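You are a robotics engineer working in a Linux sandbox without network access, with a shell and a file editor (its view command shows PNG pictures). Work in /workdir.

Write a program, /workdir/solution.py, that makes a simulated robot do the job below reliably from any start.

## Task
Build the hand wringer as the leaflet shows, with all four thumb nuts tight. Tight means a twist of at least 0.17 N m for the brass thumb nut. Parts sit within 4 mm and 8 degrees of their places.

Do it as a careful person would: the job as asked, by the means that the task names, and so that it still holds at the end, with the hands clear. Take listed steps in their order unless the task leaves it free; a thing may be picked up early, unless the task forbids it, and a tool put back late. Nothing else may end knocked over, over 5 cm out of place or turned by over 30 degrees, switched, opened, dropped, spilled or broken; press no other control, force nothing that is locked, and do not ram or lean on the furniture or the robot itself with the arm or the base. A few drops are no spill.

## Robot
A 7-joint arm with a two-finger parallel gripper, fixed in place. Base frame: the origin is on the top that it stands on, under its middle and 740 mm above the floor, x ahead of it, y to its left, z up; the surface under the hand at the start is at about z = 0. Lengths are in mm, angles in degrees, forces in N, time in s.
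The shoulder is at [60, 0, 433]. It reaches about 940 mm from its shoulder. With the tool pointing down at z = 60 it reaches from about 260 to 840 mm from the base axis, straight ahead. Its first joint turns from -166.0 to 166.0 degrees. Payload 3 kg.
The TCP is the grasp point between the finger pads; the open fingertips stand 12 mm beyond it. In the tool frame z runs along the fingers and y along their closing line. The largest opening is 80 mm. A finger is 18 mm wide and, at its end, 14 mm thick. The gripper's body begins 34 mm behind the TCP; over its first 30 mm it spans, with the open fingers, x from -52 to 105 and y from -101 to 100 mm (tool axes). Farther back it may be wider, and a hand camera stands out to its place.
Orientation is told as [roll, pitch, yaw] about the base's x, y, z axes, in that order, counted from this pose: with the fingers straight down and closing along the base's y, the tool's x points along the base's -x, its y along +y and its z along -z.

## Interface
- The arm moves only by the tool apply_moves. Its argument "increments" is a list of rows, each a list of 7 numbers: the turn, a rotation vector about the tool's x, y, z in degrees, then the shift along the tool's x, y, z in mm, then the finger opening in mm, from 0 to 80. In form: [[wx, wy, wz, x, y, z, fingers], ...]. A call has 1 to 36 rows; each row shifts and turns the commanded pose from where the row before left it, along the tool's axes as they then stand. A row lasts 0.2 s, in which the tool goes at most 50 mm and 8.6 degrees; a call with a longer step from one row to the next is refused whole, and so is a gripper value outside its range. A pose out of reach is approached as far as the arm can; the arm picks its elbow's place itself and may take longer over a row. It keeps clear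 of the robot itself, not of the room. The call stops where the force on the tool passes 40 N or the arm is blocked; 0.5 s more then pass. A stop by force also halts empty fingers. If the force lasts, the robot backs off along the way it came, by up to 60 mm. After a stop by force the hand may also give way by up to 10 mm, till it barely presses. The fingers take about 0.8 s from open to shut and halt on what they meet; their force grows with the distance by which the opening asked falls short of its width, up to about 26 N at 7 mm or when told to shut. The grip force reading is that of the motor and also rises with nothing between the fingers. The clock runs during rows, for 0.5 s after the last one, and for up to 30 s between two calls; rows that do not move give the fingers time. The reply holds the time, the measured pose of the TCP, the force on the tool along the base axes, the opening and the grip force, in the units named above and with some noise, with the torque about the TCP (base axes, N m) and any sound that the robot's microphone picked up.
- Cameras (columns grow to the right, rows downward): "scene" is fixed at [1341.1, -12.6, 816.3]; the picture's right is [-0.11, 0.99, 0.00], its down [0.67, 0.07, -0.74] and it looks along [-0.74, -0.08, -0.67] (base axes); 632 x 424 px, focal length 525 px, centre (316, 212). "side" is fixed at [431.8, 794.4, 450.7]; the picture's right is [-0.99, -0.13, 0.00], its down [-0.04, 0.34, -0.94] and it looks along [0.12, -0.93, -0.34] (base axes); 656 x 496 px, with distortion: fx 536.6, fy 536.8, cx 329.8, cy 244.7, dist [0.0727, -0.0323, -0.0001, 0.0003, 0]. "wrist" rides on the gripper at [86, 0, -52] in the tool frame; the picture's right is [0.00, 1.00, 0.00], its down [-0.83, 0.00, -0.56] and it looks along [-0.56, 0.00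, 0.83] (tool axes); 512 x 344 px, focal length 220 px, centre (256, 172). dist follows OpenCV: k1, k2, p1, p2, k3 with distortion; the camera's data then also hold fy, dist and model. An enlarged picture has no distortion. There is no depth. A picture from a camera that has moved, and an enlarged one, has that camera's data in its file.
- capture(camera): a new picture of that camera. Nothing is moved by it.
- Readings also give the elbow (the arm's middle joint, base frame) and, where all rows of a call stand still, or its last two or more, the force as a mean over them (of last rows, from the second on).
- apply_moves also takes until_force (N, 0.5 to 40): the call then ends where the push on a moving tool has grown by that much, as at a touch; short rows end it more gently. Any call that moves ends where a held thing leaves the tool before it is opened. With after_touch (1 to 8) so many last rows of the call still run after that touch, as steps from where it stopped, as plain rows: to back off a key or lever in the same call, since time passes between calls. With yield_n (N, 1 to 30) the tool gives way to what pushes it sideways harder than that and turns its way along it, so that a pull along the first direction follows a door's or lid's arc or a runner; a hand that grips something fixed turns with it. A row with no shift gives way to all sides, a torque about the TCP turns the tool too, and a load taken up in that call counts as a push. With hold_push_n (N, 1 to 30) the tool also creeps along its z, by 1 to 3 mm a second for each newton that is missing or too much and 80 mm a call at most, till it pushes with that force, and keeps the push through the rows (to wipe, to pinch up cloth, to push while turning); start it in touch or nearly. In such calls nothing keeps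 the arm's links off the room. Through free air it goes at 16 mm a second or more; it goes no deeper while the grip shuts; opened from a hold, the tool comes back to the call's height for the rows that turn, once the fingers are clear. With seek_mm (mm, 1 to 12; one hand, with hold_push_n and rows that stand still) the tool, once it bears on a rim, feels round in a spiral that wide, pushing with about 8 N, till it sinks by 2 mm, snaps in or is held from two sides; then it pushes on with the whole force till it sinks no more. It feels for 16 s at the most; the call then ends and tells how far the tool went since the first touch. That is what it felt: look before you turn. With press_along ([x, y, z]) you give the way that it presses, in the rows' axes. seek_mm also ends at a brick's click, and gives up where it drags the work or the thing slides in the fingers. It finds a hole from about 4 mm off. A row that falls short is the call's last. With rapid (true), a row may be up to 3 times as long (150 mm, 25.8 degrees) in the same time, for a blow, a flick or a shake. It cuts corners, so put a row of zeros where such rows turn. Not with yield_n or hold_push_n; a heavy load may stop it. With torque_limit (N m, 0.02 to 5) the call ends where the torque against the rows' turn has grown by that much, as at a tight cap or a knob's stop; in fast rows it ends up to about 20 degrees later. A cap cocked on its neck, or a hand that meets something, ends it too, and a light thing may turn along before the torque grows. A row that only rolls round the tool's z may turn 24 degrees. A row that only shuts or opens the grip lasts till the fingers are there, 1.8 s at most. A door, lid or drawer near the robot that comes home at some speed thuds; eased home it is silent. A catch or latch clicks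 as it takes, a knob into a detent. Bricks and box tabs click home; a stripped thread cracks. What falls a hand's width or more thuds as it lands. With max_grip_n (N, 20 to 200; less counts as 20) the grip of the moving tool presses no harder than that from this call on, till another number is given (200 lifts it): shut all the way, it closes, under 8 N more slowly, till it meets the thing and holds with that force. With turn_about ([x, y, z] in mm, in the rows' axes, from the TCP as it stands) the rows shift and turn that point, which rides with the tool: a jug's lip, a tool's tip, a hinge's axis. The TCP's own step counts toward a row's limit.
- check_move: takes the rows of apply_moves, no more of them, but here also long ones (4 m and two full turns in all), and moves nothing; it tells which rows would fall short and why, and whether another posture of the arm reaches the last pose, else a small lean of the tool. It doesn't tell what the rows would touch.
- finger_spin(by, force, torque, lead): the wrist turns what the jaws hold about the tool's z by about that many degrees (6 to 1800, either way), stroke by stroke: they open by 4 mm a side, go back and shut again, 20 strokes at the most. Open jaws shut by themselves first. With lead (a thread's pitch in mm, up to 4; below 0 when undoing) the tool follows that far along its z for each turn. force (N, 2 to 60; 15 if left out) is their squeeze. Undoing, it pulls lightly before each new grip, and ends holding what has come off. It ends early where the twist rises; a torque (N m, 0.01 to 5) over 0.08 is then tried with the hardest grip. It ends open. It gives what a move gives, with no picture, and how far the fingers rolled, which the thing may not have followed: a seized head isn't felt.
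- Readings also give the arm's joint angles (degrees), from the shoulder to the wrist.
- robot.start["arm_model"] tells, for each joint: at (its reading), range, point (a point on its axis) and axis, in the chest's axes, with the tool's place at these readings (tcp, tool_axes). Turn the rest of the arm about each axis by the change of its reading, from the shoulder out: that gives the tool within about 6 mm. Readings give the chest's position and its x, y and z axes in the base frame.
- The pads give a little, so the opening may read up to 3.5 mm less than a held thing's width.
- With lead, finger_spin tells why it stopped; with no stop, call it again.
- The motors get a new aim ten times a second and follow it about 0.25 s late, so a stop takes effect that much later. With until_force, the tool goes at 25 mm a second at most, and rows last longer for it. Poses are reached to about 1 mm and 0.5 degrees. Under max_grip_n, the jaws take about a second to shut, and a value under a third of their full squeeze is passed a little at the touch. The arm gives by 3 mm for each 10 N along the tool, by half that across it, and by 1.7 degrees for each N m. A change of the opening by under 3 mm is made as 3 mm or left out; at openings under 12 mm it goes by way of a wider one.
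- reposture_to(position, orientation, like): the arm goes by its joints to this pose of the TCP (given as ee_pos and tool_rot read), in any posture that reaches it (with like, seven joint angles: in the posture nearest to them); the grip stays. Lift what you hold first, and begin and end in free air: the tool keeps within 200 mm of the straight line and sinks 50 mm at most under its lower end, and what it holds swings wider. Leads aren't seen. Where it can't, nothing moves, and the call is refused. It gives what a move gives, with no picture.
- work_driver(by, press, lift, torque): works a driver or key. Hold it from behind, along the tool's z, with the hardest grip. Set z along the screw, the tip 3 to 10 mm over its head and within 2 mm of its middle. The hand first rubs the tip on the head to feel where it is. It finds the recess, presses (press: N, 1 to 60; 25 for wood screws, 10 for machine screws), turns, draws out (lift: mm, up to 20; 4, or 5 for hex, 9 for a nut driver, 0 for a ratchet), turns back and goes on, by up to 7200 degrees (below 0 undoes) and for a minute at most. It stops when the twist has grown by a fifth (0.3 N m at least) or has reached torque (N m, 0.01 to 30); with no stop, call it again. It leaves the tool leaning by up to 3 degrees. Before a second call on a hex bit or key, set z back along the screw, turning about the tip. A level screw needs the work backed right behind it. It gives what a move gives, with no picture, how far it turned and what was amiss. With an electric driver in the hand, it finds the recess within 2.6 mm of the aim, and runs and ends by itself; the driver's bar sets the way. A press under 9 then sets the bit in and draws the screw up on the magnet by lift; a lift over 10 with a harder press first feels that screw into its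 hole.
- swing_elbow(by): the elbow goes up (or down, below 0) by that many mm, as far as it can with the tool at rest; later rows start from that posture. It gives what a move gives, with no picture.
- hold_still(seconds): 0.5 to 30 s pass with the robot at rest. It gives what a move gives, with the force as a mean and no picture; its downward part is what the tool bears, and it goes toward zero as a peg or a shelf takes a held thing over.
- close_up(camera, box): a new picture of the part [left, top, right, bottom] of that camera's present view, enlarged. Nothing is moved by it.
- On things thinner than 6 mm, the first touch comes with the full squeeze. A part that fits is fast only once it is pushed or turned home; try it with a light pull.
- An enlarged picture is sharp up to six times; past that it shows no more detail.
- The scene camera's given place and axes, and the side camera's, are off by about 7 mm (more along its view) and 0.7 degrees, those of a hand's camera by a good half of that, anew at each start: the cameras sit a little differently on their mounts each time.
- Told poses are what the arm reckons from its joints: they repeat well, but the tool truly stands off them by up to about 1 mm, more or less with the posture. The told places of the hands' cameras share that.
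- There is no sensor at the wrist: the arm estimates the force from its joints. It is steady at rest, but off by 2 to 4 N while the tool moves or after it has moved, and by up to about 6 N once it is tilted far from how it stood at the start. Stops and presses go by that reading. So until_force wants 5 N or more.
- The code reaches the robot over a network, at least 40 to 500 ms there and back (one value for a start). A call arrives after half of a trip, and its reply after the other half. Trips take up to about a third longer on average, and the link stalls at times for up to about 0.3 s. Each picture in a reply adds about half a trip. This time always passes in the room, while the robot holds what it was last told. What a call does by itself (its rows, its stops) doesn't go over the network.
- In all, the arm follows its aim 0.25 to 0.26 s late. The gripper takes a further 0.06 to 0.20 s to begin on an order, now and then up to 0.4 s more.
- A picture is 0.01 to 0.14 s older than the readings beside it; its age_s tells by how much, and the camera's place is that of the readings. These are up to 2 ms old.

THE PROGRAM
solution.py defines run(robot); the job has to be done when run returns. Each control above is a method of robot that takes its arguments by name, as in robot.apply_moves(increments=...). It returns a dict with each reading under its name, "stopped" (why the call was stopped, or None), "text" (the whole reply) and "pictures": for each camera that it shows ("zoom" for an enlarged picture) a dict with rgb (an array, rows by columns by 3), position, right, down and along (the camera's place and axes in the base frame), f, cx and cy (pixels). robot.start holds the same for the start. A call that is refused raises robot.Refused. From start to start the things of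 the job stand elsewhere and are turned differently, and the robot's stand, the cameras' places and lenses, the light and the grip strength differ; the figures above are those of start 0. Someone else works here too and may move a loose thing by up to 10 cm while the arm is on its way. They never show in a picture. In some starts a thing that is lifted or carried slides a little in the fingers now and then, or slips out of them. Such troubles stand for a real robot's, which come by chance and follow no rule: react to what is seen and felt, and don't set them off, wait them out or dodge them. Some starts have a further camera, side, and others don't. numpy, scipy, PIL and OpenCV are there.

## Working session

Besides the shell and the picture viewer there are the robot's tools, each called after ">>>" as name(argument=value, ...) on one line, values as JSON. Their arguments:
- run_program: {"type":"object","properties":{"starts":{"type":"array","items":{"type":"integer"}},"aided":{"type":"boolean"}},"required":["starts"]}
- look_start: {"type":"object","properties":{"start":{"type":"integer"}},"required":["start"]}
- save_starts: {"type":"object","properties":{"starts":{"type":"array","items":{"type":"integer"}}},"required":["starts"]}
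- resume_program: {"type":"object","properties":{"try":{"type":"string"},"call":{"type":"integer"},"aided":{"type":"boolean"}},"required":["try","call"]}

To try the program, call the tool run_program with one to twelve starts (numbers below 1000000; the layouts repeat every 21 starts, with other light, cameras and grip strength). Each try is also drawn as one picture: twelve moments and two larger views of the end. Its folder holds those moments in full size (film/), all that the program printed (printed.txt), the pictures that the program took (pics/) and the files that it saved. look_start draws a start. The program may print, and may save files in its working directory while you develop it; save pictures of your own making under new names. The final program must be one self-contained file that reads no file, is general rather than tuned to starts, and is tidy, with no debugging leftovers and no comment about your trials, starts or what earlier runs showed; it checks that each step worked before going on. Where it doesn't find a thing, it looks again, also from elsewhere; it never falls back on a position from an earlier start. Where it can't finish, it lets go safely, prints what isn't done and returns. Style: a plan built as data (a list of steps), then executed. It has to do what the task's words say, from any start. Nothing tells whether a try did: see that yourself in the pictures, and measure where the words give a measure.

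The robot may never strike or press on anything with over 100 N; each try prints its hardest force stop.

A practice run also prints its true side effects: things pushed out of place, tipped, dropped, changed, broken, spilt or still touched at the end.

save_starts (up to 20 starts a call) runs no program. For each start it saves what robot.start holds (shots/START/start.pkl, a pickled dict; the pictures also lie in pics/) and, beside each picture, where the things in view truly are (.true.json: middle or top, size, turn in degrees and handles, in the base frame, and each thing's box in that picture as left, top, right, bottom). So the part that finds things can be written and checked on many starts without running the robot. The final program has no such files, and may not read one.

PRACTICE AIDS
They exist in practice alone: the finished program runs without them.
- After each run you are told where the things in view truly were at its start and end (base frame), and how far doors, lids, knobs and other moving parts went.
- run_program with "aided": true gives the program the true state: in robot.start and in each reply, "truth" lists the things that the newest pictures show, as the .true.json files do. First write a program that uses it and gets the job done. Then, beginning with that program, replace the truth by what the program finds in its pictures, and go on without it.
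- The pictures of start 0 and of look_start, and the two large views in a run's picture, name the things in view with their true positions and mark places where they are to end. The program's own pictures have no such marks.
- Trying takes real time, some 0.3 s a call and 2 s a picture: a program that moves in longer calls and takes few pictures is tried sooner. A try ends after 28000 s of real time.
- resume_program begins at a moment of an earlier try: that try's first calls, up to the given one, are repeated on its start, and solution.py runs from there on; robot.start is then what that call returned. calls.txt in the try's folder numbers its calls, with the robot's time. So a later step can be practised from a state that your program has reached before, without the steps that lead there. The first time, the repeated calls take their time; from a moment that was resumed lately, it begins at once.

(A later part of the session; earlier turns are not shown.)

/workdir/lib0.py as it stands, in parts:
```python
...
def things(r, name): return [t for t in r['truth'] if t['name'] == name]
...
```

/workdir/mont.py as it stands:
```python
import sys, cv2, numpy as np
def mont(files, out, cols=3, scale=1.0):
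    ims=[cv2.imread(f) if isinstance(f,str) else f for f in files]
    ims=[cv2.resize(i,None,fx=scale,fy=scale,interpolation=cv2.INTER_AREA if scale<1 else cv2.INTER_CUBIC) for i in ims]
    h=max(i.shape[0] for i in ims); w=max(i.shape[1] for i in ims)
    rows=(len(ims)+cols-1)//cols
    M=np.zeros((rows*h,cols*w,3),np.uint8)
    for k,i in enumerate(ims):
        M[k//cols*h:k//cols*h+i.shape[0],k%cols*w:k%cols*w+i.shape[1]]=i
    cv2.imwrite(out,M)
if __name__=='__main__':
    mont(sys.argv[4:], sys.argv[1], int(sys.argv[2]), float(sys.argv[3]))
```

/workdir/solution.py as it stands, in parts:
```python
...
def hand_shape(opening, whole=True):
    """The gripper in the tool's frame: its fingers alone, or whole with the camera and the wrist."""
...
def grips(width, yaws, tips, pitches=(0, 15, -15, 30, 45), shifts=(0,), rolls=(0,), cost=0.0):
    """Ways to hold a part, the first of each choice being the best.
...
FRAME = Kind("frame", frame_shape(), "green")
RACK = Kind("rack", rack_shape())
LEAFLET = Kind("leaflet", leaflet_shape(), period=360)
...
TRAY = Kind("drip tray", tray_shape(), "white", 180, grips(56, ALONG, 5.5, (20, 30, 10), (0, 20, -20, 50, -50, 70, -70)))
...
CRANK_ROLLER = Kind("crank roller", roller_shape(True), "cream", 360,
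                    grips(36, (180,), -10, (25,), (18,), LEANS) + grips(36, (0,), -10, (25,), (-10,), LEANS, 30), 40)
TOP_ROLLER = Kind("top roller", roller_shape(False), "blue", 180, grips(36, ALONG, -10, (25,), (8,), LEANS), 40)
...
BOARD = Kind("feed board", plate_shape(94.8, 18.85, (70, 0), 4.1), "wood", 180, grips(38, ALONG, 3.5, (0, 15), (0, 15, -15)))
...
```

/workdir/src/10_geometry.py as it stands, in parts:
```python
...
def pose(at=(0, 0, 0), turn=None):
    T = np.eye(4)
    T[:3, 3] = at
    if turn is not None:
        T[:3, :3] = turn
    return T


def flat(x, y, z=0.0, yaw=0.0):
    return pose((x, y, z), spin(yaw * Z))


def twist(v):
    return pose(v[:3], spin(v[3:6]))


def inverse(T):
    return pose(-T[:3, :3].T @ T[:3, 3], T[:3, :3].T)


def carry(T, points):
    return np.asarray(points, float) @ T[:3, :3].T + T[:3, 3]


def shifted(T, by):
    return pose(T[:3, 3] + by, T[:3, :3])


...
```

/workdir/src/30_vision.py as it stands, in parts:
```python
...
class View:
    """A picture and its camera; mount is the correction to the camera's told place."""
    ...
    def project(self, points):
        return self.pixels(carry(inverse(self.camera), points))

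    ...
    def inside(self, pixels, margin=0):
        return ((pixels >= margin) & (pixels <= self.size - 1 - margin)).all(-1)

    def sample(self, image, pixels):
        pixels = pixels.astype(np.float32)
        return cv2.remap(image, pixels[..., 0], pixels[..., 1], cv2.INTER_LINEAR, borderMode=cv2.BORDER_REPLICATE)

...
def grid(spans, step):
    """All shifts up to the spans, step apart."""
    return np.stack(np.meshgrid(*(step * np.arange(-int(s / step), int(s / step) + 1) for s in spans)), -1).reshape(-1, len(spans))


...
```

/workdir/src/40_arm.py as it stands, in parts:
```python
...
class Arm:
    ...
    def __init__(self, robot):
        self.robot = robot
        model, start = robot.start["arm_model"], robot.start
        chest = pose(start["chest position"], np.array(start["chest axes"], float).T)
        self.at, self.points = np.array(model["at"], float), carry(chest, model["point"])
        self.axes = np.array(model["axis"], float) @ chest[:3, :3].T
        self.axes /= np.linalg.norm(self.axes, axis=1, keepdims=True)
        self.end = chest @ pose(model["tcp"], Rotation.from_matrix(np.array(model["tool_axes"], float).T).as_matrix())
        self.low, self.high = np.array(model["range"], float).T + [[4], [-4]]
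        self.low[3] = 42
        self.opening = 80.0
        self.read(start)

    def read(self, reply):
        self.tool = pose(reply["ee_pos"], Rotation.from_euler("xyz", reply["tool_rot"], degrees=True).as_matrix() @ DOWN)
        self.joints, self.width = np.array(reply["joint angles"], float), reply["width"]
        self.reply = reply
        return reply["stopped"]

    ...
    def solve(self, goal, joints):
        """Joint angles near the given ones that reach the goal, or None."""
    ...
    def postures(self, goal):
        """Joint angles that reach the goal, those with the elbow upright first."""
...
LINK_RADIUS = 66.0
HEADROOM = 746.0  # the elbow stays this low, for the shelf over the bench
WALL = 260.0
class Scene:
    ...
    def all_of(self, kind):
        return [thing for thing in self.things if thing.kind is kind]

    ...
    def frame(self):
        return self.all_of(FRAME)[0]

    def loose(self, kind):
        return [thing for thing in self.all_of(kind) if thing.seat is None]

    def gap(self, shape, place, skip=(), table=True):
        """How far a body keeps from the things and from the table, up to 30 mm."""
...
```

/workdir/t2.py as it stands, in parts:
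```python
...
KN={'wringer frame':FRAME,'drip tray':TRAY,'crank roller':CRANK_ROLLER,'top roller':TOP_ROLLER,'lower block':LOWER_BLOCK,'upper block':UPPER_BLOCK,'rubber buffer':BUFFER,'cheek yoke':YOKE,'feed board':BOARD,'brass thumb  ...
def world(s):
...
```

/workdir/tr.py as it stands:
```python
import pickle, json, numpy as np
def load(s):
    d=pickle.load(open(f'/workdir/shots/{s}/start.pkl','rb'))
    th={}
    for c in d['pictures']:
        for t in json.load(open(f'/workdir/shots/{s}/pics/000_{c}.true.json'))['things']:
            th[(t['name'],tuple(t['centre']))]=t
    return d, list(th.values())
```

View /workdir/v/a.png

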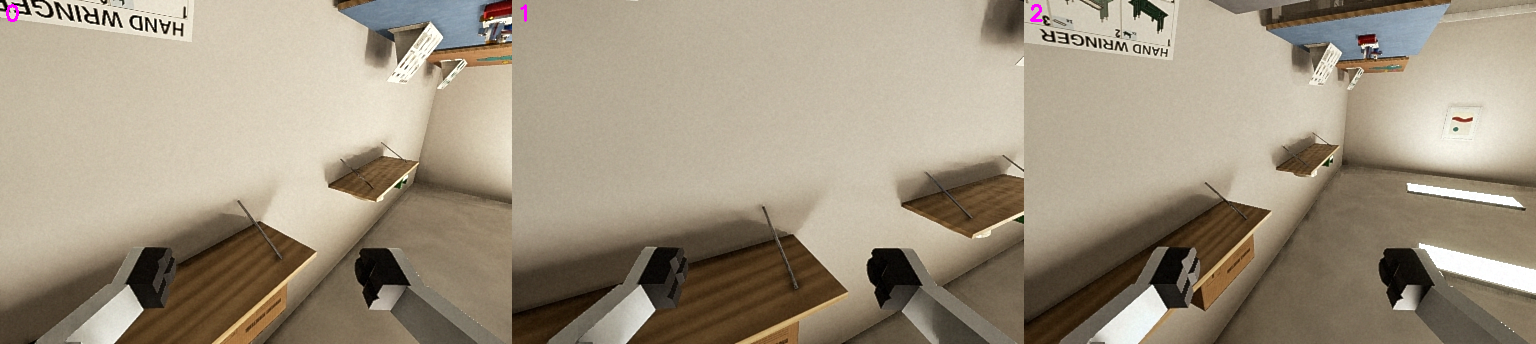

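```bash
cd /workdir && python3 - <<'EOF'
from dev import *
L=pickle.load(open('runs/009_start0/log.pkl','rb')); M=twist([-3.2,-1.2,6.6,.09,-.5,.09])
V=[View(l['pic'],M) for l in L]; F=flat(529.2,-206.7,0,135.53)
for n,px in dict(front=[(315,252),(336,293),(246,210)],back=[(263,223),(280,234),(205,200)],bw=[(239,201),(253,207),(182,183)],bs=[(281,260),(283,289),(222,219)]).items():
    A=np.zeros((3,3));b=np.zeros(3)
    for v,p in zip(V,px):
        d=v.camera[:3,:3]@np.r_[(np.array(p)-v.centre)/v.f,1]; d/=np.linalg.norm(d); P=np.eye(3)-np.outer(d,d); A+=P;b+=P@v.camera[:3,3]
    x=np.linalg.solve(A,b); print(n,x,carry(inverse(F),x),[ (v.project(x)-p).round(1) for v,p in zip(V,px)])
# front edge / back edge direction
for k,p in ((0,(230,300)),(1,(200,343)),(1,(0,325)),(2,(60,343)),(2,(0,330))):
    v=V[k]; d=v.camera[:3,:3]@np.r_[(np.array(p)-v.centre)/v.f,1]; x=v.camera[:3,3]+d*(800-v.camera[2,3])/d[2]; print(k,p,carry(inverse(F),x))
print(carry(inverse(F),(60,0,0)))
from tr import load
for s in range(20):
    d,th=load(s); tf=[t for t in th if t['name']=='wringer frame'][0]; I=inverse(flat(*tf['centre'][:2],0,tf['yaw']))
    print(s,'shoulder',carry(I,(60,0,0))[:2].round(),'elbow',carry(I,d['elbow']).round(),'tcp',carry(I,d['ee_pos']).round(), 'yaw',tf['yaw'])
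EOF
```

```text
front [ 758.43 -717.25  862.11] [-521.24  203.75  862.11] [array([ 0.2, -0.5]), array([-1.5, -1.2]), array([0.7, 0.6])]
back [ 580.37 -858.97  834.97] [-493.45  429.63  834.97] [array([-0.1, -0.7]), array([1. , 3.3]), array([-1.2, -1.3])]
bw [ 487.73 -839.06  729.1 ] [-413.39  480.31  729.1 ] [array([-0.1, -0.2]), array([0.1, 0.5]), array([-0.1, -0.2])]
bs [ 633.46 -670.59  854.84] [-399.37  258.    854.84] [array([-0.5, -0.9]), array([0.1, 0.9]), array([0.2, 0.1])]
0 (230, 300) [-159.77  212.36  800.  ]
1 (200, 343) [-176.95  177.89  800.  ]
1 (0, 325) [169.82 370.61 800.  ]
2 (60, 343) [185.12 232.62 800.  ]
2 (0, 330) [225.32 373.86 800.  ]
[479.63 181.19   0.  ]
0 shoulder [480. 176.] elbow [505. 174. 759.] tcp [ 88. 220. 341.] yaw 136.0
1 shoulder [457. 222.] elbow [409. 257. 754.] tcp [ 32. 298. 284.] yaw 178.0
2 shoulder [433. 115.] elbow [386.  66. 753.] tcp [ 121. -204.  282.] yaw -173.0
3 shoulder [400. 192.] elbow [316. 140. 745.] tcp [-31. -74. 310.] yaw 176.0
4 shoulder [510.  56.] elbow [442.  61. 752.] tcp [ 50.  88. 298.] yaw 142.0
5 shoulder [461. 266.] elbow [479. 322. 754.] tcp [ 390. -101.  359.] yaw 122.0
6 shoulder [455. -93.] elbow [335. -93. 737.] tcp [ -42. -104.  263.] yaw -179.0
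7 shoulder [549.  29.] elbow [543.  19. 759.] tcp [ 267. -293.  337.] yaw 148.0
8 shoulder [536. 172.] elbow [518. 168. 759.] tcp [145.  63. 298.] yaw 134.0
9 shoulder [474. 227.] elbow [418.  33. 690.] tcp [ 301. -364.  264.] yaw 130.0
10 shoulder [499.  60.] elbow [526.  94. 757.] tcp [ 379. -301.  343.] yaw -168.0
11 shoulder [450. 184.] elbow [397. 195. 755.] tcp [113. -78. 303.] yaw 127.0
12 shoulder [412. 175.] elbow [296. 172. 739.] tcp [-107.  167.  297.] yaw 125.0
13 shoulder [539. 212.] elbow [484. 222. 755.] tcp [ 95. 283. 302.] yaw 131.0
14 shoulder [473. 255.] elbow [418. 153. 739.] tcp [ 231. -207.  301.] yaw 174.0
15 shoulder [534. 175.] elbow [569. 174. 758.] tcp [136. 195. 363.] yaw 136.0
16 shoulder [544.  64.] elbow [513. 113. 754.] tcp [ 146. -120.  361.] yaw 136.0
17 shoulder [475. 142.] elbow [455.  19. 735.] tcp [ 397. -360.  269.] yaw 131.0
18 shoulder [500. 137.] elbow [465. 133. 758.] tcp [ 46.  91. 342.] yaw 136.0
19 shoulder [466. 300.] elbow [301. 195. 695.] tcp [-50. -37. 279.] yaw 170.0
```

```bash
cd /workdir
python3 - <<'EOF'
import pickle,glob
for f in sorted(glob.glob('runs/*/log.pkl')):
    L=pickle.load(open(f,'rb')); print(f,len(L),[(i,l.get('cam'),l.get('tag')) for i,l in enumerate(L) if l.get('cam')!='wrist'])
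EOF
```

```text
runs/004_start0/log.pkl 14 []
runs/005_start0/log.pkl 34 [(0, 'side', None), (1, 'side', None), (2, 'side', None), (3, 'side', None), (4, 'side', None), (5, 'side', None)]
runs/006_start0/log.pkl 8 [(7, 'scene', '')]
runs/008_start0/log.pkl 56 []
runs/009_start0/log.pkl 3 [(0, None, None), (1, None, None), (2, None, None)]
```

```bash
cd /workdir && python3 - <<'EOF'
from dev import *
L=pickle.load(open('runs/005_start0/log.pkl','rb')); ims=[]
for l in L[:6]:
    if 'dist' in l['pic']: continue
    v=View(l['pic']); T=pose(l['p'],l['R']); im=np.ascontiguousarray(v.rgb[:,:,::-1]); sh=hand_shape(round(l['w']))
    for lo,hi in sh.boxes[10:]:
        c=np.array(list(itertools.product(*zip(lo,hi)))); cv2.polylines(im,[cv2.convexHull(v.project(carry(T,c)).astype(np.int32))],True,(255,0,255),1,cv2.LINE_AA)
    ims.append(im)
mont(ims,'v/a.png',3,.9); print(len(ims))
EOF
```

```text
6
```

View /workdir/v/a.png

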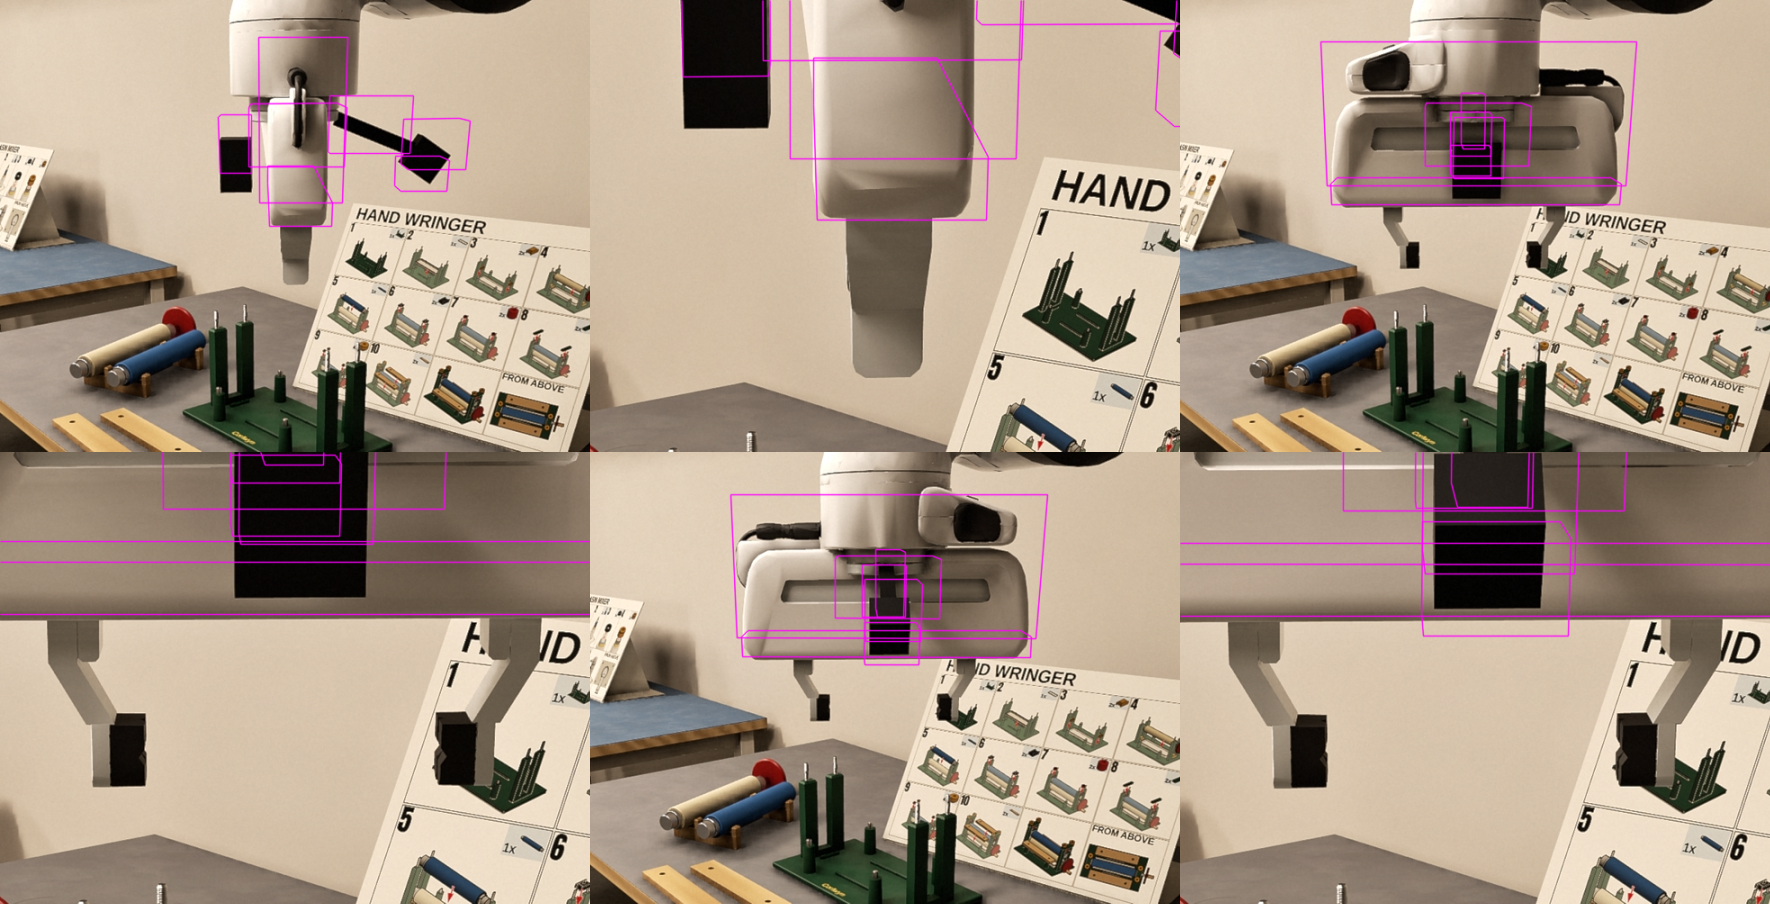

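```bash
cd /workdir && python3 - <<'EOF'
import re
p='src/40_arm.py'; s=open(p).read()
s=s.replace("np.array(model[\"range\"], float).T + [[4], [-4]]","np.array(model[\"range\"], float).T + [[2], [-2]]").replace("self.low[3] = 42","self.low[3] = 35")
s=s.replace("HEADROOM = 746.0","HEADROOM = 785.0")
open(p,'w').write(s)
import pickle,numpy as np
EOF
cat > t6.py <<'EOF'
from t2 import *
def G(yaws,pitches,shifts,rolls,tips=-10): return [(y,p,s,r,grips(36,(y,),tips,(p,),(s,),(r,))[0]) for y in yaws for p in pitches for s in shifts for r in rolls]
LE=(0,6,-6,12,-12,17,-17)
CG=G((180,),(25,12,35),(18,0,36),LE)+G((0,),(25,12,35),(-18,0,-36),LE)
TG=G((0,180),(25,12,35),(0,20,-20),LE)
DG=G((0,180),(0,25,-20),(0,40,-40,75,-75),(0,10,-10))
for s in eval(sys.argv[1]):
    arm,sc,pl=world(s); t0=time.time()
    if s==12: sc.all_of(LEAFLET)[0].place=sc.frame.place@flat(0,170)
    rack,=sc.all_of(RACK); top,=sc.loose(TOP_ROLLER); cr,=sc.loose(CRANK_ROLLER); R=[rack,top,cr]; P=[t.place for t in R]
    way=rack.place[:3,1]*np.sign(rack.place[:3,1]@(arm.points[0]-rack.place[:3,3])); out=[]
    def ok(t,g):
        tool=t.place@g.tool
        q=arm.solve(tool,np.array([np.degrees(np.arctan2(tool[1,3],tool[0,3]-60)),70,0,60,0,45,0.])) if 0 else next(arm.postures(tool),None)
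        return q is not None and sc.gap(hand_shape(44),tool,[t])>3
    for d in range(-20,121,10):
        for t,p in zip(R,P): t.place=shifted(p,d*way)
        g1=min(sc.gap(t.kind.shape,t.place,R,table=False) for t in R); g2=min(sc.gap(t.kind.shape,t.place,R+sc.loose(BOARD),table=False) for t in R)
        if g2<4 and d>0: break
        c=[g[:4] for g in CG if ok(cr,g[4])]; nd=sum(ok(top,g[4]) for g in DG)
        sc.things.remove(cr); nt=sum(ok(top,g[4]) for g in TG) if abs(d)<=40 else '-'; sc.things.append(cr)
        out.append(f"{d}{'b' if g1<4 else ''}:{len(c)}"+(f"({min(abs(g[3]) for g in c)})" if c else '')+f"/{nd}/{nt}")
    print(s,' '.join(out),flush=True)
EOF
(python3 t6.py 'range(0,10)' > v/o1.txt &  python3 t6.py 'range(10,20)' > v/o2.txt; wait); cat v/o1.txt v/o2.txt
```

```text
0 -20:0/15/35 -10:0/17/46 0:0/28/56 10:0/33/57 20:0/29/63 30:0/32/59 40:0/24/58 50:2(6)/20/- 60:5(6)/16/- 70:12(0)/14/- 80:15(0)/14/- 90:26(0)/14/-
1 -20:0/18/44 -10:0/22/49 0:0/22/52 10:0/26/58 20:2(0)/28/61 30:6(0)/30/67 40:12(0)/31/68 50:18(0)/35/- 60:23(0)/36/- 70:31(0)/34/-
2 -20:19(0)/42/110 -10:29(0)/31/103 0:36(0)/28/87 10:48(0)/18/67 20:54(0)/14/45 30:69(0)/14/35 40:73(0)/14/35 50:74(0)/14/- 60:74(0)/14/-
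3 -20:16(0)/42/126 -10:20(0)/42/119 0:30(0)/37/107 10:37(0)/33/91 20:49(0)/18/73 30:55(0)/10/44 40:70(0)/6/21 50:74(0)/4/- 60:74(0)/4/- 70:74(0)/4/-
4 -20:0/20/51 -10:2(6)/18/47 0:7(0)/14/35 10:12(0)/13/30 20:20(0)/14/32 30:25(0)/14/36 40:31(0)/14/34
5 -20:0/6/24 -10:0/12/30 0:0/16/36 10:0/21/41 20:0/22/49 30b:0/26/57 40b:0/31/65 50b:1(6)/34/- 60b:3(6)/35/-
6 -20:0/28/57 -10:0/33/67 0:0/36/77 10:0/38/86 20:0/42/96 30:3(6)/42/104 40:6(6)/42/109 50:10(0)/36/- 60:17(0)/30/- 70:25(0)/24/- 80:34(0)/16/- 90b:41(0)/14/- 100b:52(0)/14/- 110b:64(0)/14/- 120b:72(0)/14/-
7 -20:0/0/9 -10:0/7/24 0:0/15/25 10:0/8/23 20:0/14/21 30:0/8/16 40:0/8/18 50:0/10/- 60:0/10/- 70:3(6)/8/- 80:6(6)/8/- 90:6(0)/10/-
8 -20:0/8/8 -10:0/3/7 0:0/0/4 10:0/2/3 20:0/2/3 30:0/3/6 40:0/5/9 50b:2(6)/6/- 60b:5(0)/8/-
9 -20:0/0/15 -10:0/13/25 0:0/16/40 10:0/18/44 20:0/31/52 30:0/31/50 40:0/28/54 50:0/23/- 60:0/20/- 70:3(6)/17/- 80:6(6)/15/- 90:13(0)/15/- 100:16(0)/15/-
10 -20:14(0)/15/38 -10:20(0)/13/27 0:28(0)/14/27 10:33(0)/14/27 20:40(0)/14/28
11 -20:0/33/75 -10:0/37/80 0:0/40/93 10:3(6)/42/94 20:5(6)/33/86 30:12(0)/27/70 40:14(0)/14/51 50:25(0)/6/- 60:30(0)/4/- 70:42(0)/4/- 80:46(0)/2/- 90:59(0)/2/-
12 -20:0/23/50 -10:0/26/61 0:0/31/68 10:0/35/81 20:0/38/89 30:3(6)/41/99 40:7(0)/42/105 50:12(0)/42/- 60:19(0)/41/- 70:24(0)/41/- 80:33(0)/41/- 90b:41(0)/41/- 100b:49(0)/41/- 110b:55(0)/41/- 120b:59(0)/41/-
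13 -20:0/2/1 -10:0/0/1 0:0/2/2 10:0/2/1 20:0/1/0 30:0/2/0 40:0/4/1 50:0/4/- 60:0/2/-
14 -20:0/28/42 -10:0/18/42 0:0/17/34 10:0/13/29 20:0/10/22 30:6(6)/10/24 40:9(0)/10/26
15 -20:0/4/8 -10:0/4/9 0:0/5/13 10:0/10/17 20:0/12/21 30:0/15/27 40:1(6)/17/30
16 -20:0/6/16 -10:0/12/14 0:0/9/15 10:0/7/14 20:0/7/8 30:0/4/6 40:0/7/9 50:1(6)/9/- 60:5(0)/10/- 70:7(0)/13/-
17 -20:0/36/78 -10:0/29/77 0:2(6)/31/67 10:6(0)/18/45 20:12(0)/10/20 30:19(0)/6/12 40:24(0)/4/4 50:32(0)/4/-
18 -20:0/34/50 -10:0/25/48 0:0/16/28 10:0/8/16 20:4(6)/4/5 30:6(6)/4/5 40:12(0)/4/4 50:18(0)/4/- 60:27(0)/4/- 70:29(0)/4/-
19 -20:0/12/23 -10:0/11/18 0:0/14/23 10:0/16/25 20:0/15/24 30:2(6)/18/30 40:3(6)/23/33 50b:7(0)/20/-
```

```bash
cd /workdir
cat > t7.py <<'EOF'
from t2 import *
import collections
D=collections.defaultdict(list)
for s in list(range(20))+list(range(21,41)):
    d,th=load(s); v=View(d['pictures']['wrist'])
    lg=np.log(cv2.GaussianBlur(v.rgb.astype(np.float32),(0,0),0.7)+8)
    tf=[t for t in th if t['name']=='wringer frame'][0]; F=flat(*tf['centre'][:2],0,tf['yaw'])
    g=grid((400,240,0),15)*1.0; g=g[(g[:,1]<100)&((np.abs(g[:,0])>160)|(g[:,1]<-90))]; P=carry(F,g); px=v.project(P); ok=v.inside(px,3)&(carry(inverse(v.camera),P)[:,2]>50)&(px[:,1]<240)
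    if ok.sum()<40: continue
    ref=np.median(v.sample(lg,px[ok][None])[0],0); D['table'].append(np.r_[ref[0]-ref[1],ref[1]-ref[2],ref[1]])
    tb=v.sample(lg,px[ok][None])[0]-ref
    for r in tb[::7]: D['tablepx'].append([r[0]-r[1],r[1]-r[2],r[1]])
    for t in json.load(open(f'shots/{s}/pics/000_wrist.true.json'))['things']:
        k=KN.get(t['name']); 
        if not k: continue
        l,tp,r,b=t['box']
        if l<2 or tp<2 or r>510 or b>240: continue
        T=flat(*t['centre'][:2],k.rest,t.get('yaw',0))
        if k is CRANK_ROLLER: T=T@flat(-28.5,0)
        p=v.project(carry(T,k.shape.face)); c=v.project(np.array(t['centre'])); p+=np.array([(l+r)/2,(tp+b)/2])-c if k not in (FRAME,CRANK_ROLLER,TOP_ROLLER,BOARD,TRAY) else 0
        m=np.median(v.sample(lg,p[None])[0],0)-ref; D[k.name].append([m[0]-m[1],m[1]-m[2],m[1]])
for k,a in D.items():
    a=np.array(a); print(k,len(a),*[np.percentile(a[:,i],[5,25,50,75,95]) for i in range(3)])
EOF
python3 t7.py
```

```text
Traceback (most recent call last):
  File "/workdir/t7.py", line 16, in <module>
    l,tp,r,b=t['box']
             ~^^^^^^^
KeyError: 'box'
```

```bash
cd /workdir && sed -i "s/if not k: continue/if not k or 'box' not in t: continue/" t7.py && python3 t7.py
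```

```text
table 40 [-0.06  0.01  0.04  0.05  0.08] [0.   0.04 0.07 0.09 0.12] [4.6  4.77 4.85 4.97 5.08]
tablepx 3188 [-0.47 -0.01 -0.    0.02  0.15] [-0.15 -0.01  0.    0.07  0.35] [-1.42 -0.31  0.    0.11  0.39]
lower block 56 [-0.04  0.03  0.15  0.24  0.41] [0.19 0.5  0.85 0.99 1.24] [-0.92  0.01  0.31  0.55  0.76]
upper block 49 [-0.03 -0.01  0.01  0.01  0.03] [-0.01  0.01  0.02  0.04  0.06] [-1.69 -1.33 -1.09 -0.84 -0.51]
rubber buffer 40 [0.73 0.93 1.04 1.09 1.18] [0.04 0.07 0.1  0.12 0.13] [-0.98 -0.92 -0.87 -0.79 -0.6 ]
yoke 34 [-0.6  -0.54 -0.44 -0.29 -0.14] [0.07 0.2  0.29 0.35 0.37] [-0.83 -0.7  -0.57 -0.38 -0.09]
thumb nut 26 [-0.02  0.23  0.33  0.38  0.43] [0.57 0.79 0.97 1.19 1.26] [-0.95 -0.62 -0.38  0.17  0.62]
feed board 48 [0.06 0.09 0.11 0.13 0.15] [0.21 0.24 0.27 0.29 0.32] [0.27 0.32 0.35 0.39 0.43]
top roller 9 [-0.52 -0.47 -0.41 -0.4  -0.38] [-0.39 -0.37 -0.34 -0.29 -0.12] [-0.44 -0.35 -0.31 -0.26 -0.13]
drip tray 3 [-0.01 -0.01 -0.    0.01  0.02] [0.02 0.03 0.04 0.04 0.04] [0.5  0.52 0.54 0.55 0.55]
frame 4 [-0.56 -0.53 -0.39 -0.26 -0.25] [0.19 0.21 0.27 0.33 0.34] [-0.79 -0.71 -0.58 -0.48 -0.48]
crank roller 2 [0.01 0.02 0.02 0.03 0.04] [0.13 0.14 0.15 0.16 0.17] [0.39 0.41 0.44 0.46 0.48]
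```

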